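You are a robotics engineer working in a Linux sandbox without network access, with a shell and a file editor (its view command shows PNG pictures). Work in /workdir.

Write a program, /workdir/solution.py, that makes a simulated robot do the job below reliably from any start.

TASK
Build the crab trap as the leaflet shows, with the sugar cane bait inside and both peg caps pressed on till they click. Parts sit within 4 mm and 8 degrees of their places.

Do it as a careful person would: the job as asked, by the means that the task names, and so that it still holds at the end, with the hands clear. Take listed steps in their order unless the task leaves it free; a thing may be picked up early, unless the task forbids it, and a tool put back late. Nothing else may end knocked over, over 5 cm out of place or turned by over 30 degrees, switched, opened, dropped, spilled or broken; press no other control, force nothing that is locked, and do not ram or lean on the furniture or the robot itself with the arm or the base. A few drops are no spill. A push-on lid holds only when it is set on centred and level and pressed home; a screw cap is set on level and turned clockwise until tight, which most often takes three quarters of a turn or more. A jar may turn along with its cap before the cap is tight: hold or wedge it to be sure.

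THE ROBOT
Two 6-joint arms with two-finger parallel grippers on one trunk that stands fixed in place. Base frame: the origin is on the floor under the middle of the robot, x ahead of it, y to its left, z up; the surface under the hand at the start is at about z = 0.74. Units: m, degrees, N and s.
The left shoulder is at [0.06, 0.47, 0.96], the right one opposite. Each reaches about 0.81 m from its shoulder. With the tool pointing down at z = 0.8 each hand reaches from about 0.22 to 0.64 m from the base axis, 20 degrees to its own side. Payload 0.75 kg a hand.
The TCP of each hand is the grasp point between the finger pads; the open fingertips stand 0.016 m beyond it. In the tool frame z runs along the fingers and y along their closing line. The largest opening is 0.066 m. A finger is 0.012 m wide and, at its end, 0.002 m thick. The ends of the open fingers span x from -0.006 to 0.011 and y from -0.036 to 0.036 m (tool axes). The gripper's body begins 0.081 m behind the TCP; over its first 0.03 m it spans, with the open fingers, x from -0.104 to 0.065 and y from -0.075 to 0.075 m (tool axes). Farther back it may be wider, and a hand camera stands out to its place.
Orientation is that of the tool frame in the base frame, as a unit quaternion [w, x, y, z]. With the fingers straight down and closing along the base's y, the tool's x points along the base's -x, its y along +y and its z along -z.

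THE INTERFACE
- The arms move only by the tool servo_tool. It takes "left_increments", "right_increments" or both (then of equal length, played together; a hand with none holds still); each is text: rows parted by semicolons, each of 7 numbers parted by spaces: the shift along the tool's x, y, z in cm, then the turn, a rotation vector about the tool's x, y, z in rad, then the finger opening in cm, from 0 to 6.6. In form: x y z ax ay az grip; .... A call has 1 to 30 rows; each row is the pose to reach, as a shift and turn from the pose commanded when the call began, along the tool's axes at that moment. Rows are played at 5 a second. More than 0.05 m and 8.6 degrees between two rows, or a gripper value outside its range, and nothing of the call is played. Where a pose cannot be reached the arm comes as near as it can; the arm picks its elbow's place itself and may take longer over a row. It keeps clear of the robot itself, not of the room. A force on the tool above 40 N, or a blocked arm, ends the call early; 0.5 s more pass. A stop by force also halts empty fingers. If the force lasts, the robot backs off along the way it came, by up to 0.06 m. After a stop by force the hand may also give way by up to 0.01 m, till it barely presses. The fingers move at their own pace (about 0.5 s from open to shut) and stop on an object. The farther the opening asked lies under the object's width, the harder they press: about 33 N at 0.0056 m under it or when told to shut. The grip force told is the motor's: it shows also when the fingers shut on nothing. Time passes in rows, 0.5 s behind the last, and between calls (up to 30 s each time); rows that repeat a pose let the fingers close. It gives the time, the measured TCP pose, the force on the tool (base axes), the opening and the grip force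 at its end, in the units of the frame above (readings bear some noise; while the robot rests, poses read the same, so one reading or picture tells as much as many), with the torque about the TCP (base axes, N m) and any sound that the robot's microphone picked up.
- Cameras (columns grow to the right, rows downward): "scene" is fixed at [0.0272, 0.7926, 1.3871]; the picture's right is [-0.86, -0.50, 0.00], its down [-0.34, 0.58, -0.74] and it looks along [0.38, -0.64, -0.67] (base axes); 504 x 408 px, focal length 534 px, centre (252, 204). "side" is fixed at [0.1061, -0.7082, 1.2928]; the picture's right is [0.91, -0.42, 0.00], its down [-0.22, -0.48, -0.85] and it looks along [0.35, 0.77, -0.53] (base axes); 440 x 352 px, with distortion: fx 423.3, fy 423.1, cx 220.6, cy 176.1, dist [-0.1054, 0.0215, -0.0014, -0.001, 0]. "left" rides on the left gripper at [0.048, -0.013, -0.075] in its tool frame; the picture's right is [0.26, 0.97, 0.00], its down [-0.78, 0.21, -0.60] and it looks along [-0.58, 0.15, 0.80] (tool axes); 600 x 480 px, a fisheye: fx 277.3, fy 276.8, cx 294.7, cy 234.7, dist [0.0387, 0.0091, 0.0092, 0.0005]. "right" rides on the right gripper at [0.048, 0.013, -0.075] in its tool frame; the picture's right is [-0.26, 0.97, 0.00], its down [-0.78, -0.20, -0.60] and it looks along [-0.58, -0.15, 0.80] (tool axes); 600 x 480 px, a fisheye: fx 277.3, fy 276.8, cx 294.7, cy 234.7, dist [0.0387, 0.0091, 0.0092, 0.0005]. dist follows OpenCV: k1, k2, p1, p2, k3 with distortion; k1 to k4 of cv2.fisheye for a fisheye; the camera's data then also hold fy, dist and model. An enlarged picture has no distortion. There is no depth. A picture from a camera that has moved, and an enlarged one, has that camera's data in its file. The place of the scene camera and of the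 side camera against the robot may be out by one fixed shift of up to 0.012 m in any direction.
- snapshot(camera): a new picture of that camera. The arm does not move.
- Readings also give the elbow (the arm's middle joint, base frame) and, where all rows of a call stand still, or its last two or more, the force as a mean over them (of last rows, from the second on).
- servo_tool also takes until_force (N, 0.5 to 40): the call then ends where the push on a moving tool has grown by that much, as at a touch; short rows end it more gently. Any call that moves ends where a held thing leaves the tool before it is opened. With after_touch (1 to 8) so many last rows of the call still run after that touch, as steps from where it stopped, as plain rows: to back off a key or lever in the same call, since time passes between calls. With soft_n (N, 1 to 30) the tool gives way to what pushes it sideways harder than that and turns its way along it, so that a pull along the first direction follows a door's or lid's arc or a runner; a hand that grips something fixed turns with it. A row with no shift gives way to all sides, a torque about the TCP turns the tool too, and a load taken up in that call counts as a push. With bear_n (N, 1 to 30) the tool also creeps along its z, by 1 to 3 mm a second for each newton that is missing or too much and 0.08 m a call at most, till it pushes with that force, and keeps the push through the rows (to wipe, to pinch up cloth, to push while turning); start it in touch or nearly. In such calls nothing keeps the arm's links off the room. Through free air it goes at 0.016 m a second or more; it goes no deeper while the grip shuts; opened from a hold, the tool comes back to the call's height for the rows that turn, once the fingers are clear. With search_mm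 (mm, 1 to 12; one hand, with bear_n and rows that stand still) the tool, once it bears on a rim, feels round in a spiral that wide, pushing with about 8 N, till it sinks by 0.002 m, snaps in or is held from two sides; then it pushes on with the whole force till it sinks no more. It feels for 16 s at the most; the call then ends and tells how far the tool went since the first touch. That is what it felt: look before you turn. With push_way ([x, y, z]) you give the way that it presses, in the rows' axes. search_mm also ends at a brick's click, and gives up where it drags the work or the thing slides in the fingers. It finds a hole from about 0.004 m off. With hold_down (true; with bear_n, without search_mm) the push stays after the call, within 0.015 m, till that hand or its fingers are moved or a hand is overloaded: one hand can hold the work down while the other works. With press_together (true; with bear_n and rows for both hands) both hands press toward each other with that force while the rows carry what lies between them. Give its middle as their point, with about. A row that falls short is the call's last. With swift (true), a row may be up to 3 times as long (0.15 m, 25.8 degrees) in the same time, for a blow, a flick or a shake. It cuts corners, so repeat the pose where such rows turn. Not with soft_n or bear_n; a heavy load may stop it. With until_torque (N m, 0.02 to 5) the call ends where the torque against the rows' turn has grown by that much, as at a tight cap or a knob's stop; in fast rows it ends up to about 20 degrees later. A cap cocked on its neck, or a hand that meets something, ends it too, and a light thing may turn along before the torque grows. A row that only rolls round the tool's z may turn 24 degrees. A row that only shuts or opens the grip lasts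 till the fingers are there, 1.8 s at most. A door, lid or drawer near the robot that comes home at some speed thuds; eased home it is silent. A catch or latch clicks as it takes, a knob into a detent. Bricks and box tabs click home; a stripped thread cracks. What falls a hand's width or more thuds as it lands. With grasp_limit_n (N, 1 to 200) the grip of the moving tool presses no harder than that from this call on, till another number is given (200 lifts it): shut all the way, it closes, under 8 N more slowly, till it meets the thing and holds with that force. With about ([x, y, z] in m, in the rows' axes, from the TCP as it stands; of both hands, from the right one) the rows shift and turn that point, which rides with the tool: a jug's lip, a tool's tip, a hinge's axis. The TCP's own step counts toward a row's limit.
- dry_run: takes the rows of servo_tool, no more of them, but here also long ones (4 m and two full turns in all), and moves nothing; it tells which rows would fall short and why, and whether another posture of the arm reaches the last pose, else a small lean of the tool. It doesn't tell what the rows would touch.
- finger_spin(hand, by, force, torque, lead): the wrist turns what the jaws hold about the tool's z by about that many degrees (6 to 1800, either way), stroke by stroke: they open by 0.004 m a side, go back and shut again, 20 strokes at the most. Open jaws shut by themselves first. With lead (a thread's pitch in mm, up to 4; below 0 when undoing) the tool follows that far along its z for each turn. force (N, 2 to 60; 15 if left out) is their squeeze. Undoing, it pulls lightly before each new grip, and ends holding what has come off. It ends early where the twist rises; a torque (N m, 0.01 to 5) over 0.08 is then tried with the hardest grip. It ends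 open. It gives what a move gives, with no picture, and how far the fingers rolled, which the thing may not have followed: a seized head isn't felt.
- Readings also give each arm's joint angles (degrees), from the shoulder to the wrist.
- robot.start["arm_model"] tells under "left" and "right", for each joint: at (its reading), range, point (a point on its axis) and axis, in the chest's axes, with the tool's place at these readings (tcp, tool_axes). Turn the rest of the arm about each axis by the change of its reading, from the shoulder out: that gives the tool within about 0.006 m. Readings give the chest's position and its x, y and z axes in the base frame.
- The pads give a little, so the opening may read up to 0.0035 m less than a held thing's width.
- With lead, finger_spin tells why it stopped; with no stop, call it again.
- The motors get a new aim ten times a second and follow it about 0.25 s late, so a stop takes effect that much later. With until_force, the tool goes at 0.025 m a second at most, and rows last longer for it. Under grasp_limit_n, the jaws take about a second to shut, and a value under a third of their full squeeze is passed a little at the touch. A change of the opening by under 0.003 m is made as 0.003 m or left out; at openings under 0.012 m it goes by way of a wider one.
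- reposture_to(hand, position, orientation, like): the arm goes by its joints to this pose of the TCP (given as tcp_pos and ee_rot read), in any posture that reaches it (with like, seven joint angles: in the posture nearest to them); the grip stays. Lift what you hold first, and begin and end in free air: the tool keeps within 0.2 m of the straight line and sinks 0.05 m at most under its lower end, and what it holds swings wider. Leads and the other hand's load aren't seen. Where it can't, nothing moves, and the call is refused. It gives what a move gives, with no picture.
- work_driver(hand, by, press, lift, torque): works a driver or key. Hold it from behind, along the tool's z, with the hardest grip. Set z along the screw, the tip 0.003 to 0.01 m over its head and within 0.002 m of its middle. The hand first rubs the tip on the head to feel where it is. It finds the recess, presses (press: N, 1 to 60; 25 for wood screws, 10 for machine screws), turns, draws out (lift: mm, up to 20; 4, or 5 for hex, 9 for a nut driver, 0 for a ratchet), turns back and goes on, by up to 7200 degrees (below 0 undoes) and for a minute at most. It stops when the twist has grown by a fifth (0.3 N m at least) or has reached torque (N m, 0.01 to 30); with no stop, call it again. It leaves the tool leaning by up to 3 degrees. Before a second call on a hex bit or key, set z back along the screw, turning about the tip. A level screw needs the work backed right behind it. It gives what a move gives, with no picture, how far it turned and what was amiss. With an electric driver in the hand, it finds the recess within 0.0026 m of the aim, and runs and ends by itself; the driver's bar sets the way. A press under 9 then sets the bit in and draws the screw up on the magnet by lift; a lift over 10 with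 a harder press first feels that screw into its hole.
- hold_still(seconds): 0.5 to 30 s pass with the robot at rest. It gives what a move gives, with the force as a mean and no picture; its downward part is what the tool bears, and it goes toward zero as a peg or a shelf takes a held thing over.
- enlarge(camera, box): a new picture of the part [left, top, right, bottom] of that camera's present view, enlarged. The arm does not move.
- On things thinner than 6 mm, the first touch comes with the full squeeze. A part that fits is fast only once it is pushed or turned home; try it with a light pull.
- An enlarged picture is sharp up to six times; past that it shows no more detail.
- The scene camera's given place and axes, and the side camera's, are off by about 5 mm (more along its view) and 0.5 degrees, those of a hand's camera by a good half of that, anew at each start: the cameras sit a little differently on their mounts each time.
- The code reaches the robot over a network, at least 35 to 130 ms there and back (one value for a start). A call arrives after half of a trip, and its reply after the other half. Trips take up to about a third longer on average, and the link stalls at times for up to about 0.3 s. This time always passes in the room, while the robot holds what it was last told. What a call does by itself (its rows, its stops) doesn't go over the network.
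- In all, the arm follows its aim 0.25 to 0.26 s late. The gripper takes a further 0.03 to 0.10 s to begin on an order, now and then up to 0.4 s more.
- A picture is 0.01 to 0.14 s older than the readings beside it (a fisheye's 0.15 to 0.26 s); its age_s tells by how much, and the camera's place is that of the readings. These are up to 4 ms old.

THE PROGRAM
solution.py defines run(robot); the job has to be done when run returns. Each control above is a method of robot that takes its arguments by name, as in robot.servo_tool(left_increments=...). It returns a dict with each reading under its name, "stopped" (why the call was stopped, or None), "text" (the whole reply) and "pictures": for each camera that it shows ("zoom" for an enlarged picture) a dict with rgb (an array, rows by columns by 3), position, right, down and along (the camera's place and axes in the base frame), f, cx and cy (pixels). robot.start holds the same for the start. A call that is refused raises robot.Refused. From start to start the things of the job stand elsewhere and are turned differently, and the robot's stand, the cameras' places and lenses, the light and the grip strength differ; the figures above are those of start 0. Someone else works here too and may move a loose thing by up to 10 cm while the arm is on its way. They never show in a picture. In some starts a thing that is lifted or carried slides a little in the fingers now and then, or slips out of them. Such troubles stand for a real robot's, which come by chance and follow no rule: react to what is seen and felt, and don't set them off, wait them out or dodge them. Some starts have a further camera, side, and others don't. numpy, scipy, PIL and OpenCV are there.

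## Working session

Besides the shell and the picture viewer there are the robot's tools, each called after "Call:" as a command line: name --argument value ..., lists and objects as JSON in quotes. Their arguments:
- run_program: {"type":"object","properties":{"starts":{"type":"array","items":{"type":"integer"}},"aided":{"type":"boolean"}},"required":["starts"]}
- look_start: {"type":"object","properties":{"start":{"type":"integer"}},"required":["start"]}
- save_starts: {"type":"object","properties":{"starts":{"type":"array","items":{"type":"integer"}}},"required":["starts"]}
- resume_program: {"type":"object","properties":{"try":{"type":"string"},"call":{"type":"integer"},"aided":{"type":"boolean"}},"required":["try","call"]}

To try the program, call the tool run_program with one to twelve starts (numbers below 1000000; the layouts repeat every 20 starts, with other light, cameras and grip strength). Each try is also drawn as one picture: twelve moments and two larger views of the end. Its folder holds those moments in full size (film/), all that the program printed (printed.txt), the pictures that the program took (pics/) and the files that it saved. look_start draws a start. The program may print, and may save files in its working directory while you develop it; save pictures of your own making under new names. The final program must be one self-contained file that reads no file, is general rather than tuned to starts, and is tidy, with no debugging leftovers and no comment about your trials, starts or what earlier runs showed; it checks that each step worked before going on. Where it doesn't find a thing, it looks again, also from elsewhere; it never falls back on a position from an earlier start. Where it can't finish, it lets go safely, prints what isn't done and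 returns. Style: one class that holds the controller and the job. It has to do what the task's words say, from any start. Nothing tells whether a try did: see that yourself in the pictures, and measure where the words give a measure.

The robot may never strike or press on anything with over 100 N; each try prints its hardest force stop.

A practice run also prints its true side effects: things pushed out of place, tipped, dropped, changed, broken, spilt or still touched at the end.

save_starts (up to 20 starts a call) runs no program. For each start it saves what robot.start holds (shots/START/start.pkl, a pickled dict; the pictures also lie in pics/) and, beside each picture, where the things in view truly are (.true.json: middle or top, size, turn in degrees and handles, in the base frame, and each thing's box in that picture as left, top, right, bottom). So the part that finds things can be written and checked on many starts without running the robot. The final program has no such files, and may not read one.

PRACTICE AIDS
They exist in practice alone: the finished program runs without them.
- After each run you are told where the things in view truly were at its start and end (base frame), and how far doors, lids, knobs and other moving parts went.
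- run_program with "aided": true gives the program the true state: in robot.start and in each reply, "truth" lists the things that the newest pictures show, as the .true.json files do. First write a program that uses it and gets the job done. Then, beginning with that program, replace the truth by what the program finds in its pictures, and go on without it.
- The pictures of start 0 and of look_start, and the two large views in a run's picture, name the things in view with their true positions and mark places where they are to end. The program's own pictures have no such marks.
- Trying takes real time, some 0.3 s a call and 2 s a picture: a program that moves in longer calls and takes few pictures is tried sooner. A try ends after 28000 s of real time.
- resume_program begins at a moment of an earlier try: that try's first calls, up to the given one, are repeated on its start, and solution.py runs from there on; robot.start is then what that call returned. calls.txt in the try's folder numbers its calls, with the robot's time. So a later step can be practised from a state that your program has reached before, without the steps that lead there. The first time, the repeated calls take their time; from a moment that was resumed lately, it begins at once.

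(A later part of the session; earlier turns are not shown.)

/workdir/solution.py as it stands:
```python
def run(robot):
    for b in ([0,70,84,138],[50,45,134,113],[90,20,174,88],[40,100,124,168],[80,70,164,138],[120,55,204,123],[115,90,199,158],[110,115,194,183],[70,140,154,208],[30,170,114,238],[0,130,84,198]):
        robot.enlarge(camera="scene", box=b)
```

View /workdir/pics/all0.png

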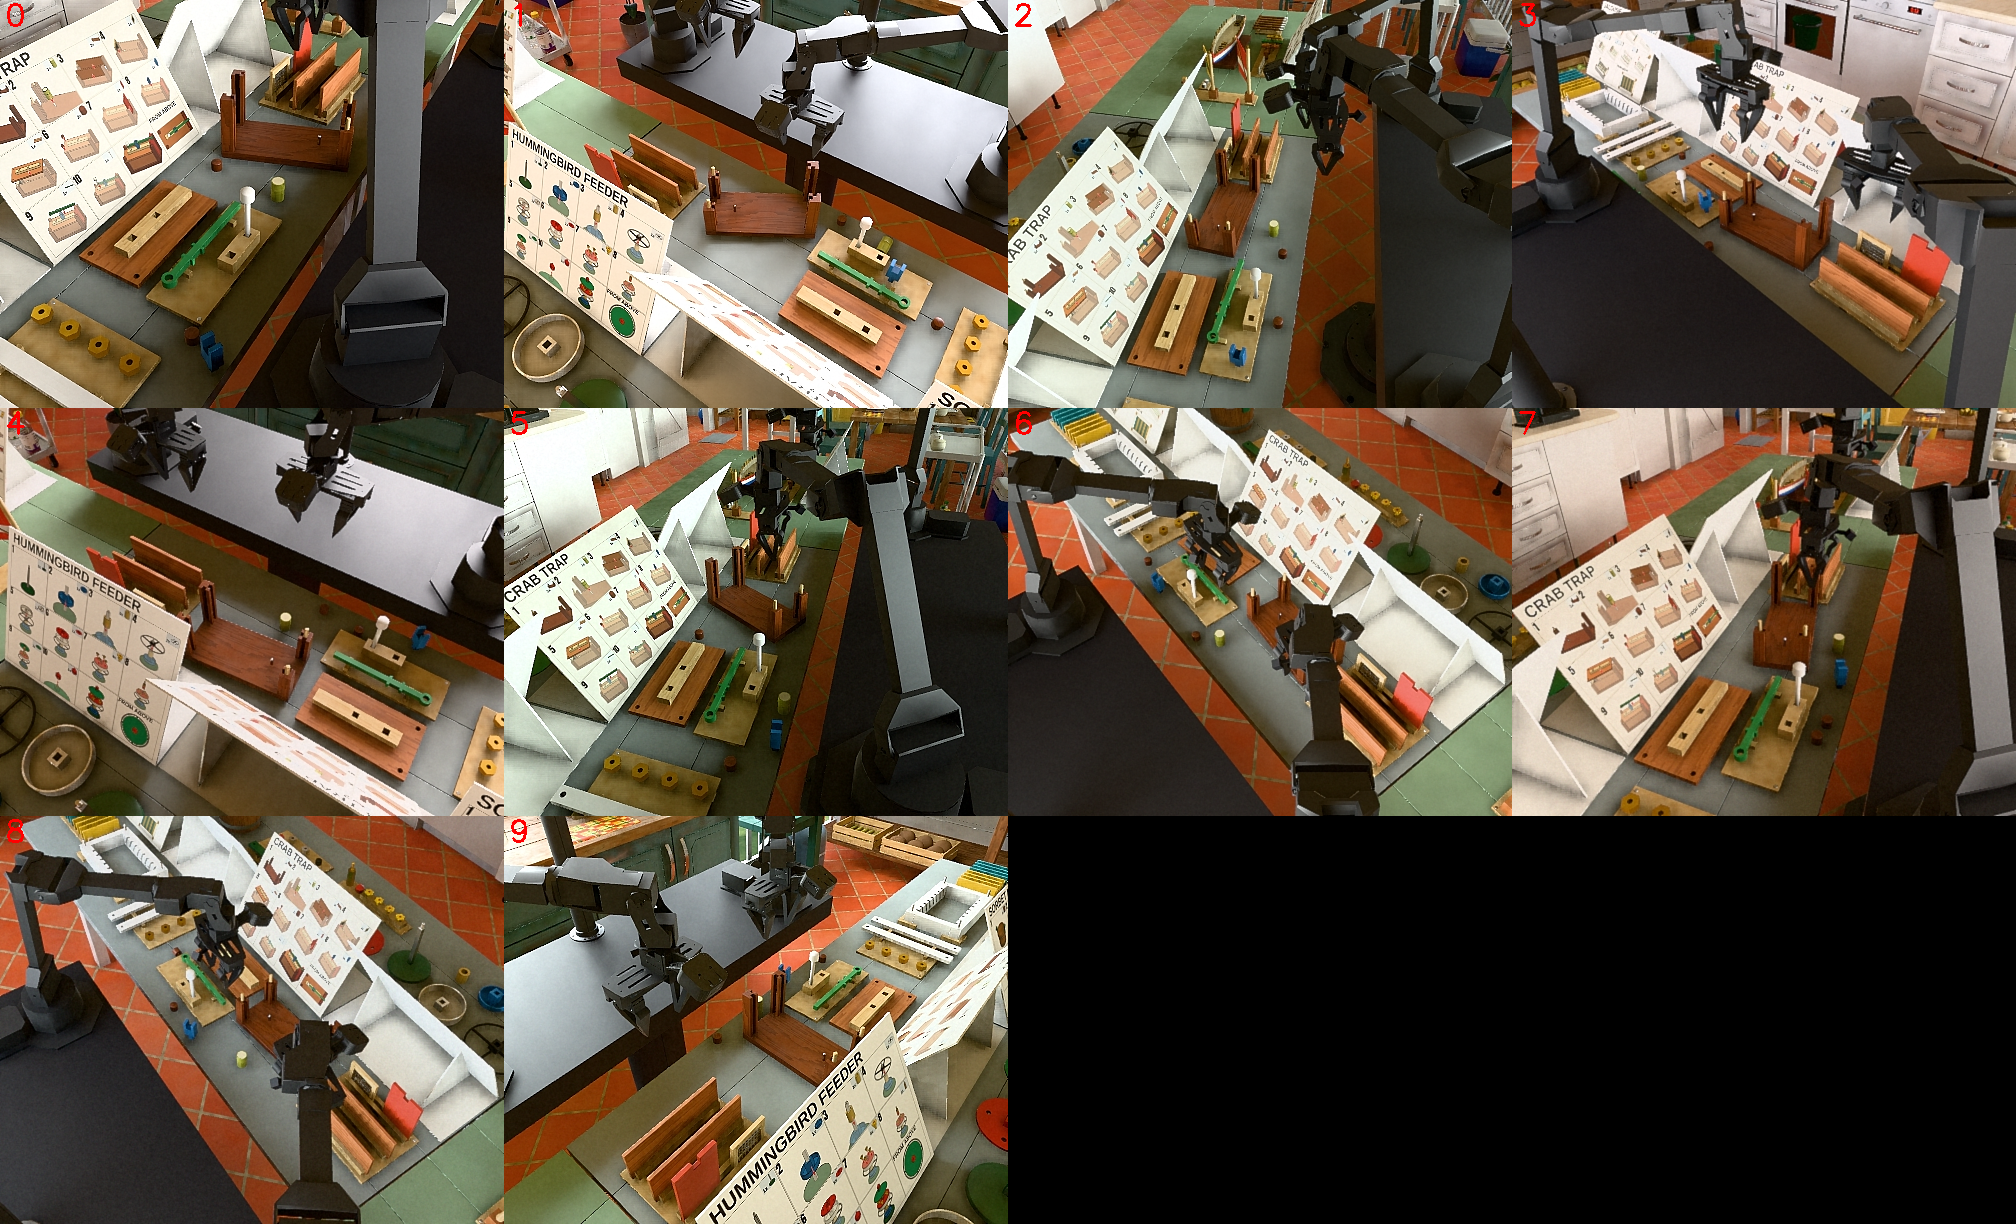

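View /workdir/pics/all1.png

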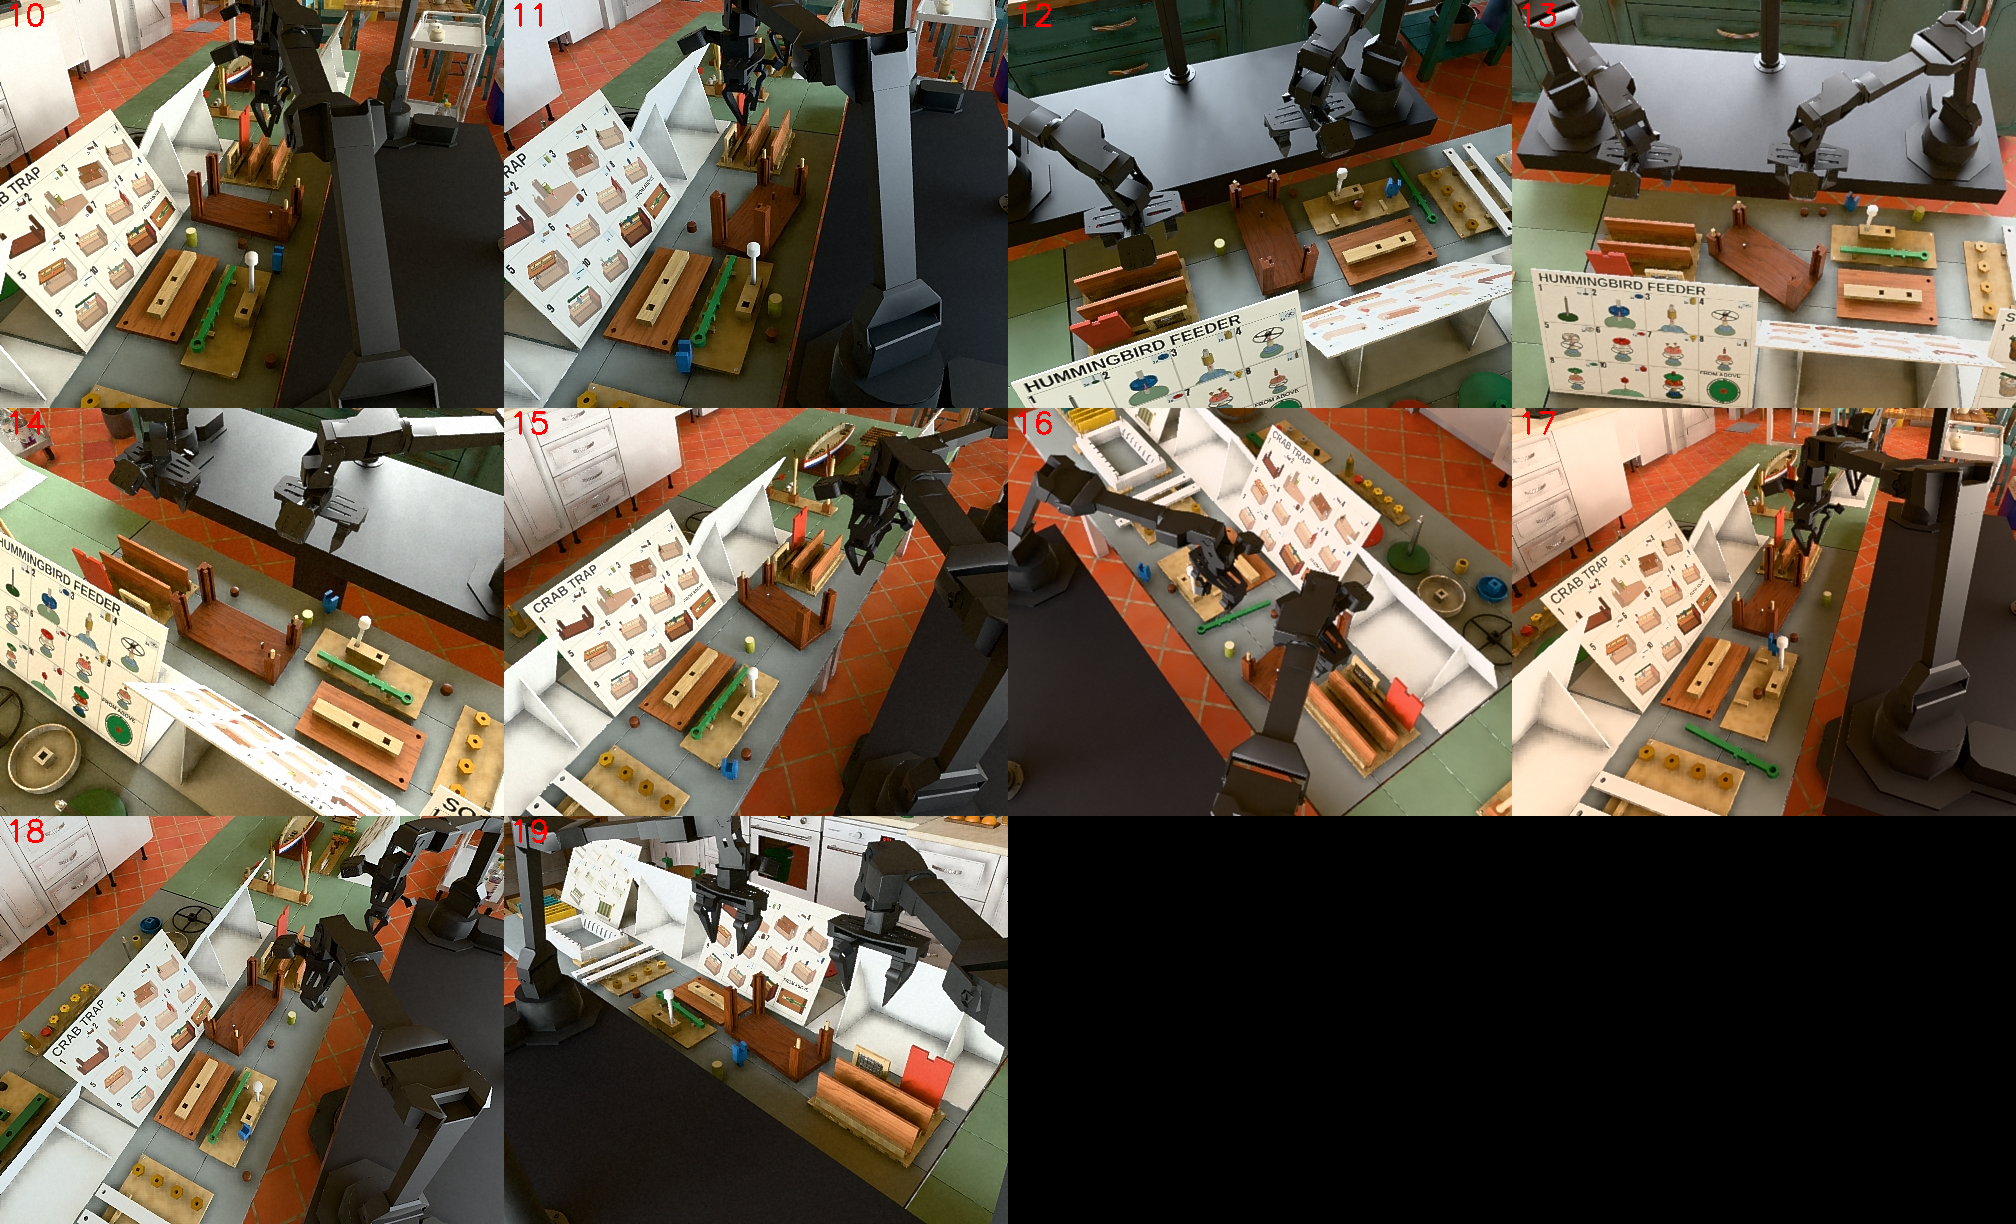

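```bash
cd /workdir; python3 - <<'E'
import cv2,numpy as np
ims=[cv2.imread(f'/workdir/runs/003_start0/pics/{s:03d}_zoom.png') for s in range(1,12)]
ims+= [np.zeros_like(ims[0])]
cv2.imwrite(f'/workdir/pics/leaf.png',np.vstack([np.hstack(ims[i*4:i*4+4]) for i in range(3)]))
E
```

```text
(no output)
```

View /workdir/pics/leaf.png

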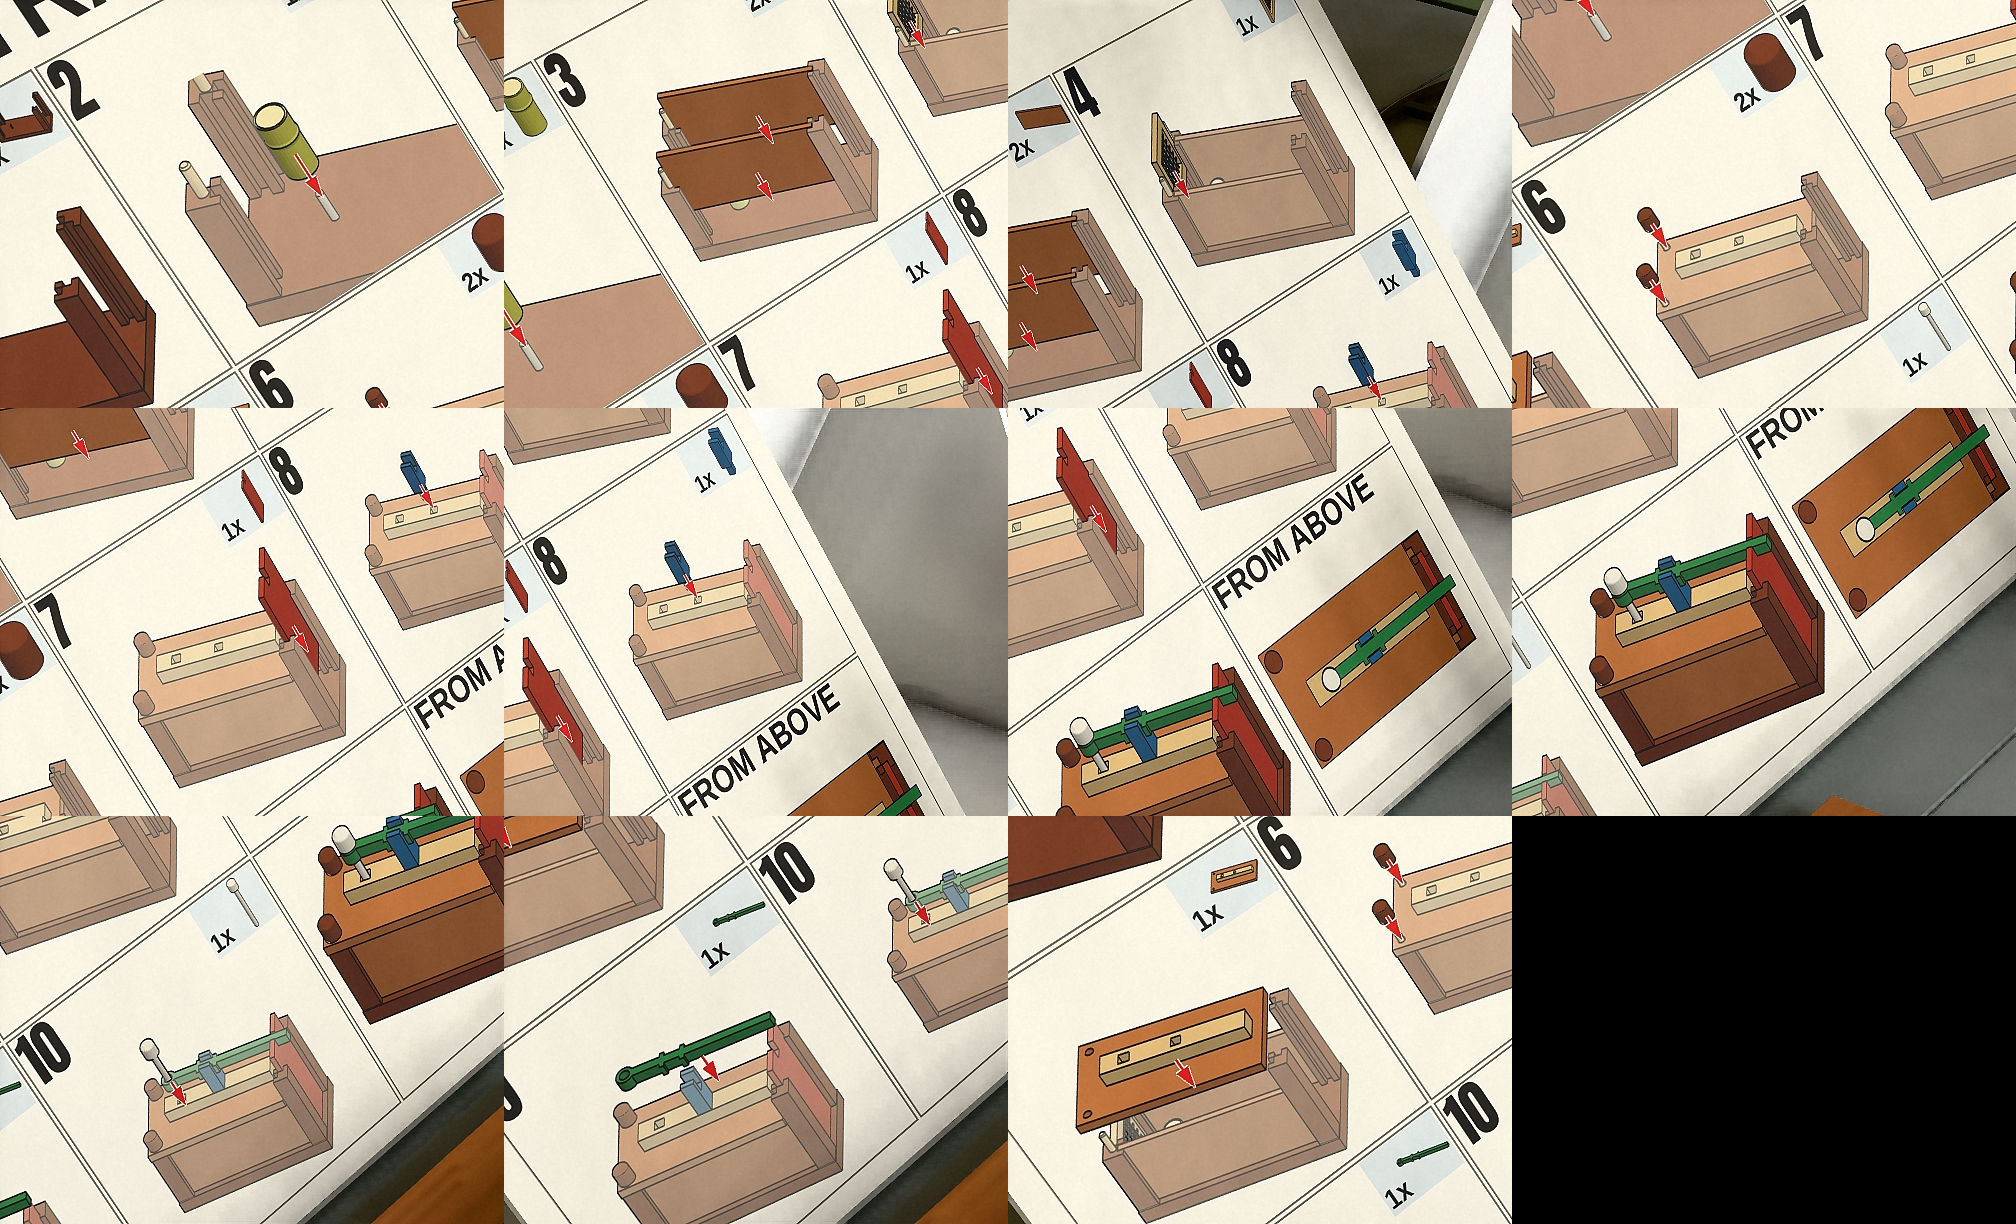

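```bash
cd /workdir; mkdir -p dev; cat > dev/basic.py <<'E'
import numpy as np, time, pickle
from scipy.spatial.transform import Rotation as Rot
def T_of(r,h):
    q=r[h+"_ee_rot"]; T=np.eye(4); T[:3,:3]=Rot.from_quat([q[1],q[2],q[3],q[0]]).as_matrix(); T[:3,3]=r[h+"_tcp_pos"]; return T
DOWN=np.diag([-1.,1,-1])
def pose(p,yaw=0,tilt=0,roll=0):
    T=np.eye(4); T[:3,:3]=Rot.from_euler('z',yaw,degrees=True).as_matrix()@DOWN@Rot.from_euler('YX',[tilt,roll],degrees=True).as_matrix(); T[:3,3]=p; return T
class B:
    def __init__(s,robot):
        s.r=robot; s.last=robot.start; s.cmd={h:T_of(robot.start,h) for h in('left','right')}; s.g={'left':6.6,'right':6.6}; s.log=[]
    def go(s,h,T,step=0.03,hold=1,grip=None,**kw):
        D=np.linalg.inv(s.cmd[h])@T; rv=Rot.from_matrix(D[:3,:3]).as_rotvec()
        n=int(max(1,np.ceil(np.linalg.norm(D[:3,3])/step),np.ceil(np.linalg.norm(rv)/0.14)))
        if grip is not None: s.g[h]=grip
        rows=[list(D[:3,3]*100*min(1,k/n))+list(rv*min(1,k/n))+[s.g[h]] for k in range(1,n+1+hold)]
        t=time.time()
        r=s.r.servo_tool(**{h+"_increments":";".join(" ".join("%.5f"%v for v in w) for w in rows)},**kw)
        s.cmd[h]=T; s.last=r
        E=np.linalg.inv(T)@T_of(r,h)
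        print(h,'n',n,'t %.1f'%r['time'],'real %.1f'%(time.time()-t),'err',np.round((T_of(r,h)[:3,3]-T[:3,3])*1000,1),np.round(np.degrees(Rot.from_matrix(E[:3,:3]).as_rotvec()),2),r[h+'_force'],r['stopped'],list(r.get('pictures',{})))
        return r
E
cat dev/basic.py > solution.py; cat >> solution.py <<'E'
def run(robot):
    b=B(robot)
    r=b.go('left',pose([0.33,0.03,0.98],0))
    print(r['text']); print(r.keys())
    t=time.time(); r=robot.snapshot(camera='left'); print(r['text'],r.keys(),time.time()-t)
    t=time.time(); r=robot.enlarge(camera='left',box=[100,0,500,400]); print(r['text'],r.keys(),time.time()-t)
    print({k:v for k,v in r["pictures"]["zoom"].items() if k!="rgb"}, r["pictures"]["zoom"]["rgb"].shape)
    t=time.time(); r=robot.enlarge(camera='left',box=[0,0,600,480]); print(r['text'],r.keys(),time.time()-t)
    print({k:v for k,v in r["pictures"]["zoom"].items() if k!="rgb"}, r["pictures"]["zoom"]["rgb"].shape)
    t=time.time(); r=robot.enlarge(camera='left',box=[20,20,170,140]); print(r['text'],r.keys(),time.time()-t)
    print({k:v for k,v in r["pictures"]["zoom"].items() if k!="rgb"}, r["pictures"]["zoom"]["rgb"].shape)
    r=b.go('left',pose([0.331,0.03,0.98],0))
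    r=b.go('left',pose([0.332,0.03,0.98],0))
    r=b.go('left',pose([0.333,0.03,0.98],0))
    r=b.go('left',pose([0.335,0.03,0.98],0))
    r=b.go('left',pose([0.337,0.03,0.98],0))
    r=b.go('left',pose([0.335,0.03,0.98],0))
    r=b.go('left',pose([0.333,0.03,0.98],0))
    r=b.go('left',pose([0.331,0.03,0.98],0))
    r=b.go('left',pose([0.327,0.03,0.98],0))
    r=b.go('left',pose([0.327,0.03,0.98],0),grip=0.8,hold=4)
    r=robot.snapshot(camera='left')
    r=robot.hold_still(seconds=1); print(r['text'])
    r=robot.dry_run(left_increments="-40 0 0 0 0 0 6"); print(r['text'],r.keys())
E
```

```text
(no output)
```

Call:
run_program --starts '[0]' --aided true

```text
start 0: the program ran to its end; ended at 15 s after 18 calls; force stops 0; side effects: none; picture: runs/004_start0/film.png
truly, at the start (base frame, m): trap frame middle [0.402, -0.008, 0.806], turned 19.0 degrees; sugar cane bait middle [0.347, 0.141, 0.76], turned -105.0 degrees; side board middle [0.388, -0.235, 0.785], turned -90.0 degrees; side board middle [0.45, -0.235, 0.785], turned -90.0 degrees; wire grille middle [0.512, -0.177, 0.785], turned 0.0 degrees; trap roof middle [0.49, 0.323, 0.753], turned -90.0 degrees; drop door middle [0.512, -0.293, 0.818], turned 0.0 degrees; lever rest middle [0.258, 0.49, 0.771], turned 63.0 degrees; trap lever middle [0.386, 0.319, 0.764], turned -90.0 degrees; trigger stick middle [0.33, 0.277, 0.807], turned -90.0 degrees; peg cap middle [0.489, 0.124, 0.75], turned 21.0 degrees; peg cap middle [0.307, 0.467, 0.75], turned -88.0 degrees; crab trap leaflet middle [0.669, 0.257, 0.873], turned -90.0 degrees
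truly, at the end (base frame, m): trap frame middle [0.402, -0.008, 0.806], turned 19.0 degrees; sugar cane bait middle [0.347, 0.141, 0.76], turned -105.0 degrees; side board middle [0.388, -0.235, 0.785], turned -90.0 degrees; side board middle [0.45, -0.235, 0.785], turned -90.0 degrees; wire grille middle [0.512, -0.177, 0.785], turned 0.0 degrees; trap roof middle [0.49, 0.323, 0.753], turned -90.0 degrees; drop door middle [0.512, -0.293, 0.818], turned 0.0 degrees; lever rest middle [0.258, 0.49, 0.771], turned 63.0 degrees; trap lever middle [0.386, 0.319, 0.764], turned -90.0 degrees; trigger stick middle [0.33, 0.277, 0.807], turned -90.0 degrees; peg cap middle [0.489, 0.124, 0.75], turned 21.0 degrees; peg cap middle [0.307, 0.467, 0.75], turned -88.0 degrees; crab trap leaflet middle [0.669, 0.257, 0.873], turned -90.0 degrees; hummingbird feeder leaflet middle [0.671, -0.167, 0.873], turned 90.0 degrees
': array([-0.2554,  0.9668,  0.0077]), 'down': array([0.7776, 0.2007, 0.5959]), 'along': array([ 0.5746,  0.158 , -0.803 ]), 'f': 139.9, 'cx': 299.8, 'cy': 299.8, 'age_s': 0.199} (600, 600, 3)
1.22 times; it has an f, cx and cy of its own dict_keys(['stopped', 'text', '1.22 times; it has an f, cx and cy of its own', 'truth', 'pictures']) 1.6012356281280518
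{'position': array([0.2835, 0.0195, 1.0554]), 'right': array([-0.2554,  0.9668,  0.0076]), 'down': array([0.7776, 0.2008, 0.5959]), 'along': array([ 0.5746,  0.158 , -0.803 ]), 'f': 339.6, 'cx': 728.0, 'cy': 728.0, 'age_s': 0.186} (600, 600, 3)
left n 1 t 2.8 real 0.8 err [1.  2.6 1.6] [-0.23  0.11  0.11] [-6.7, 9.7, -2.1] None []
left n 1 t 3.8 real 0.7 err [0.4 1.6 0.1] [-0.34  0.11  0.  ] [-7.5, 11.7, -3.2] None []
left n 1 t 4.8 real 0.6 err [-0.4  1.3  0.6] [-0.23  0.11  0.  ] [-8.0, 11.5, -4.0] None []
left n 1 t 5.8 real 0.7 err [-2.2  1.3  1.2] [-0.23  0.11  0.  ] [-7.5, 11.7, -3.8] None []
left n 1 t 6.8 real 0.9 err [-3.5  0.3  0.5] [-0.23  0.11  0.  ] [-9.0, 12.8, -4.4] None []
left n 1 t 7.8 real 0.6 err [-1.4  0.3  0.6] [-0.23  0.11  0.  ] [-6.4, 10.2, -2.3] None []
left n 1 t 8.8 real 0.4 err [0.6 0.1 0.6] [-0.23  0.11  0.  ] [-0.3, 0.9, 0.5] None []
left n 1 t 9.8 real 0.5 err [ 2.8 -0.2  0.4] [0. 0. 0.] [4.1, -4.9, 3.1] None []
left n 1 t 10.8 real 0.7 err [ 2.9 -0.6 -3.6] [-0.46  0.34  0.  ] [6.7, -11.0, 2.6] None []
left n 1 t 12.8 real 1.1 err [ 2.2 -0.4 -5.2] [-0.57  0.34  0.  ] [3.9, -4.2, -0.1] None []
time: 14.5
left_tcp_pos: [0.329, 0.0295, 0.975]
left_ee_rot: [-0.003, 0.0, 1.0, 0.005]
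left_force: [2.6, -4.4, -0.8]
left_mean force: [3.24, -4.55, -0.43]
left_ft_torque: [-0.05, -0.06, -0.09]
left_width: 0.0072
left_grip_force: 0.0
left_joint angles: [58.6, 34.4, 0.0, 55.5, 0.0, 90.8, 58.5]
left_elbow: [0.1741, 0.2841, 1.1741]
right_tcp_pos: [0.3105, -0.1698, 1.0875]
right_ee_rot: [-0.008, -0.002, 1.0, -0.006]
right_force: [-1.0, -0.7, -0.9]
right_mean force: [-1.09, -0.8, -0.72]
right_ft_torque: [-0.01, -0.01, 0.01]
right_width: 0.0661
right_grip_force: 0.1
right_joint angles: [50.0, 7.3, 0.0, 75.6, 0.2, 98.3, 49.8]
right_elbow: [0.1221, -0.396, 1.2499]
chest position: [0.0001, 0.0003, 0.9601]
chest axes: [[1.0, 0.0, 0.0], [0.0, 1.0, 0.0], [0.0, 0.0, 1.0]]
left hand would fall short: row 1 (row 1: the arm is stretched; short by 0.315 m and 0.0 degrees; no clear posture reaches the last pose from here) dict_keys(['stopped', 'text', 'left hand would fall short', 'truth', 'pictures'])
```

```bash
cd /workdir; d=$(ls -d runs/* | tail -1); cat $d/printed.txt; ls $d/pics; cat $d/calls.txt
```

```text
left n 3 t 1.4 real 0.9 err [1.9 2.9 1.5] [-0.34  0.23  0.  ] [-7.6, 12.9, -3.3] None []
time: 1.4
left_tcp_pos: [0.3319, 0.0329, 0.9815]
left_ee_rot: [-0.002, 0.0, 1.0, 0.003]
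left_force: [-7.6, 12.9, -3.3]
left_ft_torque: [0.09, -0.02, -0.09]
left_width: 0.0661
left_grip_force: 0.1
left_joint angles: [58.1, 33.7, 0.0, 55.5, 0.0, 91.2, 58.0]
left_elbow: [0.174, 0.287, 1.1771]
right_tcp_pos: [0.3101, -0.1701, 1.0872]
right_ee_rot: [-0.008, -0.002, 1.0, -0.007]
right_force: [-0.7, -1.9, -2.1]
right_ft_torque: [0.1, -0.09, -0.01]
right_width: 0.0661
right_grip_force: 0.0
right_joint angles: [50.1, 7.3, 0.0, 75.7, 0.2, 98.2, 49.8]
right_elbow: [0.1221, -0.396, 1.2499]
left joints allow a turn about the tool's z of: [230.0, -110.0]
chest position: [0.0001, 0.0003, 0.9601]
chest axes: [[1.0, 0.0, 0.0], [0.0, 1.0, 0.0], [0.0, 0.0, 1.0]]
dict_keys(['stopped', 'text', 'time', 'left_tcp_pos', 'left_ee_rot', 'left_force', 'left_ft_torque', 'left_width', 'left_grip_force', 'left_joint angles', 'left_elbow', 'right_tcp_pos', 'right_ee_rot', 'right_force', 'right_ft_torque', 'right_width', 'right_grip_force', 'right_joint angles', 'right_elbow', "left joints allow a turn about the tool's z of", 'chest position', 'chest axes', 'truth', 'pictures'])
taken dict_keys(['stopped', 'text', 'taken', 'truth', 'pictures']) 2.3464462757110596
0.97 times; it has an f, cx and cy of its own dict_keys(['stopped', 'text', '0.97 times; it has an f, cx and cy of its own', 'truth', 'pictures']) 2.3624308109283447
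{'position': array([0.2835, 0.0195, 1.0553]), 'right': array([-0.2554,  0.9668,  0.0077]), 'down': array([0.7776, 0.2007, 0.5959]), 'along': array([ 0.5745,  0.1581, -0.803 ]), 'f': 268.9, 'cx': 288.4, 'cy': 369.2, 'age_s': 0.19} (600, 600, 3)
0.50 times; it has an f, cx and cy of its own dict_keys(['stopped', 'text', '0.50 times; it has an f, cx and cy of its own', 'truth', 'pictures']) 2.2803730964660645
{'position': array([0.2835, 0.0195, 1.0554]), 'right': array([-0.2554,  0.9668,  0.0077]), 'down': array([0.7776, 0.2007, 0.5959]), 'along': array([ 0.5746,  0.158 , -0.803 ]), 'f': 139.9, 'cx': 299.8, 'cy': 299.8, 'age_s': 0.199} (600, 600, 3)
1.22 times; it has an f, cx and cy of its own dict_keys(['stopped', 'text', '1.22 times; it has an f, cx and cy of its own', 'truth', 'pictures']) 1.6012356281280518
{'position': array([0.2835, 0.0195, 1.0554]), 'right': array([-0.2554,  0.9668,  0.0076]), 'down': array([0.7776, 0.2008, 0.5959]), 'along': array([ 0.5746,  0.158 , -0.803 ]), 'f': 339.6, 'cx': 728.0, 'cy': 728.0, 'age_s': 0.186} (600, 600, 3)
left n 1 t 2.8 real 0.8 err [1.  2.6 1.6] [-0.23  0.11  0.11] [-6.7, 9.7, -2.1] None []
left n 1 t 3.8 real 0.7 err [0.4 1.6 0.1] [-0.34  0.11  0.  ] [-7.5, 11.7, -3.2] None []
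left n 1 t 4.8 real 0.6 err [-0.4  1.3  0.6] [-0.23  0.11  0.  ] [-8.0, 11.5, -4.0] None []
left n 1 t 5.8 real 0.7 err [-2.2  1.3  1.2] [-0.23  0.11  0.  ] [-7.5, 11.7, -3.8] None []
left n 1 t 6.8 real 0.9 err [-3.5  0.3  0.5] [-0.23  0.11  0.  ] [-9.0, 12.8, -4.4] None []
left n 1 t 7.8 real 0.6 err [-1.4  0.3  0.6] [-0.23  0.11  0.  ] [-6.4, 10.2, -2.3] None []
left n 1 t 8.8 real 0.4 err [0.6 0.1 0.6] [-0.23  0.11  0.  ] [-0.3, 0.9, 0.5] None []
left n 1 t 9.8 real 0.5 err [ 2.8 -0.2  0.4] [0. 0. 0.] [4.1, -4.9, 3.1] None []
left n 1 t 10.8 real 0.7 err [ 2.9 -0.6 -3.6] [-0.46  0.34  0.  ] [6.7, -11.0, 2.6] None []
left n 1 t 12.8 real 1.1 err [ 2.2 -0.4 -5.2] [-0.57  0.34  0.  ] [3.9, -4.2, -0.1] None []
time: 14.5
left_tcp_pos: [0.329, 0.0295, 0.975]
left_ee_rot: [-0.003, 0.0, 1.0, 0.005]
left_force: [2.6, -4.4, -0.8]
left_mean force: [3.24, -4.55, -0.43]
left_ft_torque: [-0.05, -0.06, -0.09]
left_width: 0.0072
left_grip_force: 0.0
left_joint angles: [58.6, 34.4, 0.0, 55.5, 0.0, 90.8, 58.5]
left_elbow: [0.1741, 0.2841, 1.1741]
right_tcp_pos: [0.3105, -0.1698, 1.0875]
right_ee_rot: [-0.008, -0.002, 1.0, -0.006]
right_force: [-1.0, -0.7, -0.9]
right_mean force: [-1.09, -0.8, -0.72]
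right_ft_torque: [-0.01, -0.01, 0.01]
right_width: 0.0661
right_grip_force: 0.1
right_joint angles: [50.0, 7.3, 0.0, 75.6, 0.2, 98.3, 49.8]
right_elbow: [0.1221, -0.396, 1.2499]
chest position: [0.0001, 0.0003, 0.9601]
chest axes: [[1.0, 0.0, 0.0], [0.0, 1.0, 0.0], [0.0, 0.0, 1.0]]
left hand would fall short: row 1 (row 1: the arm is stretched; short by 0.315 m and 0.0 degrees; no clear posture reaches the last pose from here) dict_keys(['stopped', 'text', 'left hand would fall short', 'truth', 'pictures'])
000_left.json
000_left.png
000_right.json
000_right.png
000_scene.json
000_scene.png
000_side.json
000_side.png
002_left.json
002_left.png
003_zoom.json
003_zoom.png
004_zoom.json
004_zoom.png
005_zoom.json
005_zoom.png
018_left.json
018_left.png
1 1.4 s servo_tool
2 1.5 s snapshot
3 1.6 s enlarge
4 1.7 s enlarge
5 1.8 s enlarge
6 2.8 s servo_tool
7 3.8 s servo_tool
8 4.8 s servo_tool
9 5.8 s servo_tool
10 6.8 s servo_tool
11 7.8 s servo_tool
12 8.8 s servo_tool
13 9.8 s servo_tool
14 10.8 s servo_tool
15 12.8 s servo_tool
16 12.9 s snapshot
17 14.5 s hold_still
18 14.6 s dry_run
```

```bash
cd /workdir; cat > dev/mont.py <<'E'
import sys,cv2,numpy as np
def mont(ims,out,cols=3,w=600,h=None,labels=None):
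    o=[]
    for i,im in enumerate(ims):
        if isinstance(im,str): im=cv2.imread(im)
        hh=h or w
        s=min(w/im.shape[1],hh/im.shape[0]); im=cv2.resize(im,None,fx=s,fy=s,interpolation=cv2.INTER_AREA if s<1 else cv2.INTER_CUBIC) if abs(s-1)>1e-6 else im
        c=np.zeros((hh,w,3),np.uint8); c[:min(hh,im.shape[0]),:min(w,im.shape[1])]=im[:hh,:w]
        if labels: cv2.putText(c,str(labels[i]),(4,18),0,0.6,(0,0,0),3); cv2.putText(c,str(labels[i]),(4,18),0,0.6,(0,255,255),1)
        o.append(c)
    while len(o)%cols: o.append(np.zeros_like(o[0]))
    cv2.imwrite(out,np.vstack([np.hstack(o[i:i+cols]) for i in range(0,len(o),cols)]))
if __name__=='__main__':
    import os
    mont(sys.argv[4:],sys.argv[1],int(sys.argv[2]),int(sys.argv[3]),labels=[os.path.basename(f)[:-4] for f in sys.argv[4:]])
E
d=runs/004_start0/pics; python3 dev/mont.py pics/m.png 2 600 $d/002_left.png $d/003_zoom.png $d/004_zoom.png $d/018_left.png
```

```text
(no output)
```

View /workdir/pics/m.png

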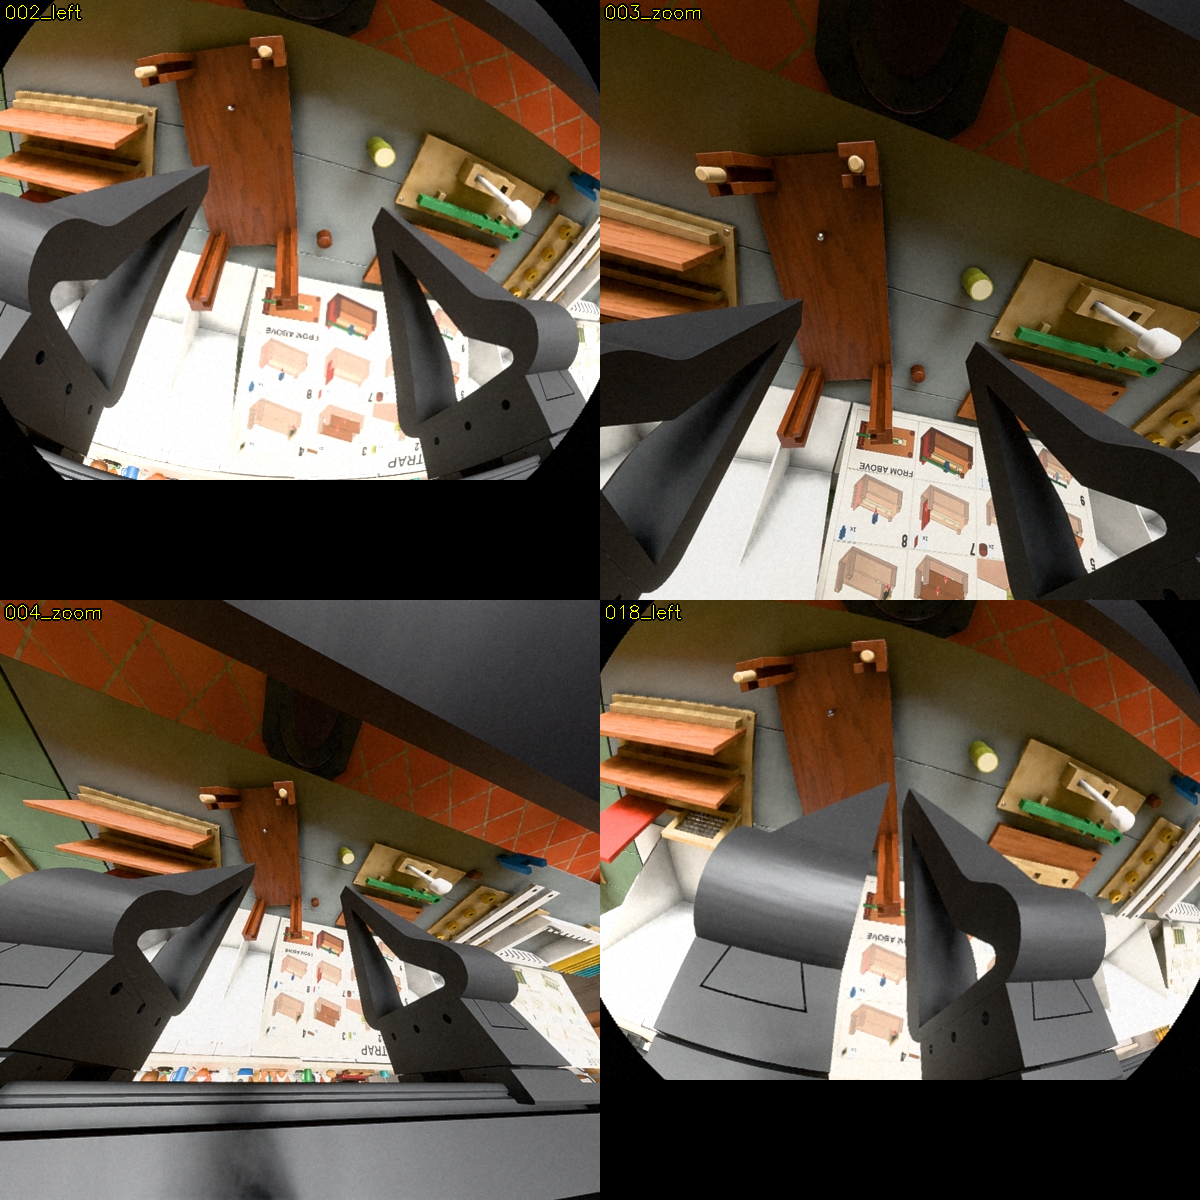

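```bash
cd /workdir; cat > solution.py <<'E'
import numpy as np, json, time
def proj(p,X):
    R=np.array([p['right'],p['down'],p['along']]); c=(np.atleast_2d(X)-p['position'])@R.T
    xy=c[:,:2]/c[:,2:]
    if p.get('model')=='radial':
        k=p['dist']; r2=(xy**2).sum(1,keepdims=True); xy=xy*(1+k[0]*r2+k[1]*r2*r2)
    return xy*p['f']+[p['cx'],p['cy']]
def run(robot):
    t0=time.time(); out=[]
    tr=robot.start['truth']
    print(type(tr), tr if not isinstance(tr,list) else tr[0])
    th=tr if isinstance(tr,list) else tr['things']
    n=0
    for cam in ('scene','side'):
        p=robot.start['pictures'][cam]; H,W=p['rgb'].shape[:2]
        todo=[]
        for t in th:
            c=np.array(t['centre']); a=np.radians(t['yaw']); ex=np.array([np.cos(a),np.sin(a),0]); ey=np.array([-ex[1],ex[0],0])
            if t['name']=='trap frame':
                todo+=[(t,c,0.15),(t,c+ex*0.11+[0,0,0.04],0.07),(t,c-ex*0.11+[0,0,0.03],0.07)]
            elif t['name'] in('lever rest','wire grille','drop door','trigger stick'): todo.append((t,c,0.08 if t['name']!='lever rest' else 0.04))
            elif t['name'] in('trap lever','trap roof'): todo.append((t,c,0.12))
        for t,c,r in todo:
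            uv=proj(p,c)[0]; d=np.linalg.norm(c-p['position']); h=max(W/12,r/d*p['f']*1.1); v=h*H/W
            if not(0<uv[0]<W and 0<uv[1]<H): continue
            u0=np.clip(uv[0]-h,0,W-2*h); v0=np.clip(uv[1]-v,0,H-2*v)
            robot.enlarge(camera=cam,box=[int(u0),int(v0),int(u0+2*h),int(v0+2*v)]); n+=1
            out.append((n,cam,t))
    json.dump(out,open('index.json','w'))
    print('real',time.time()-t0,n,t0)
E
```

```text
(no output)
```

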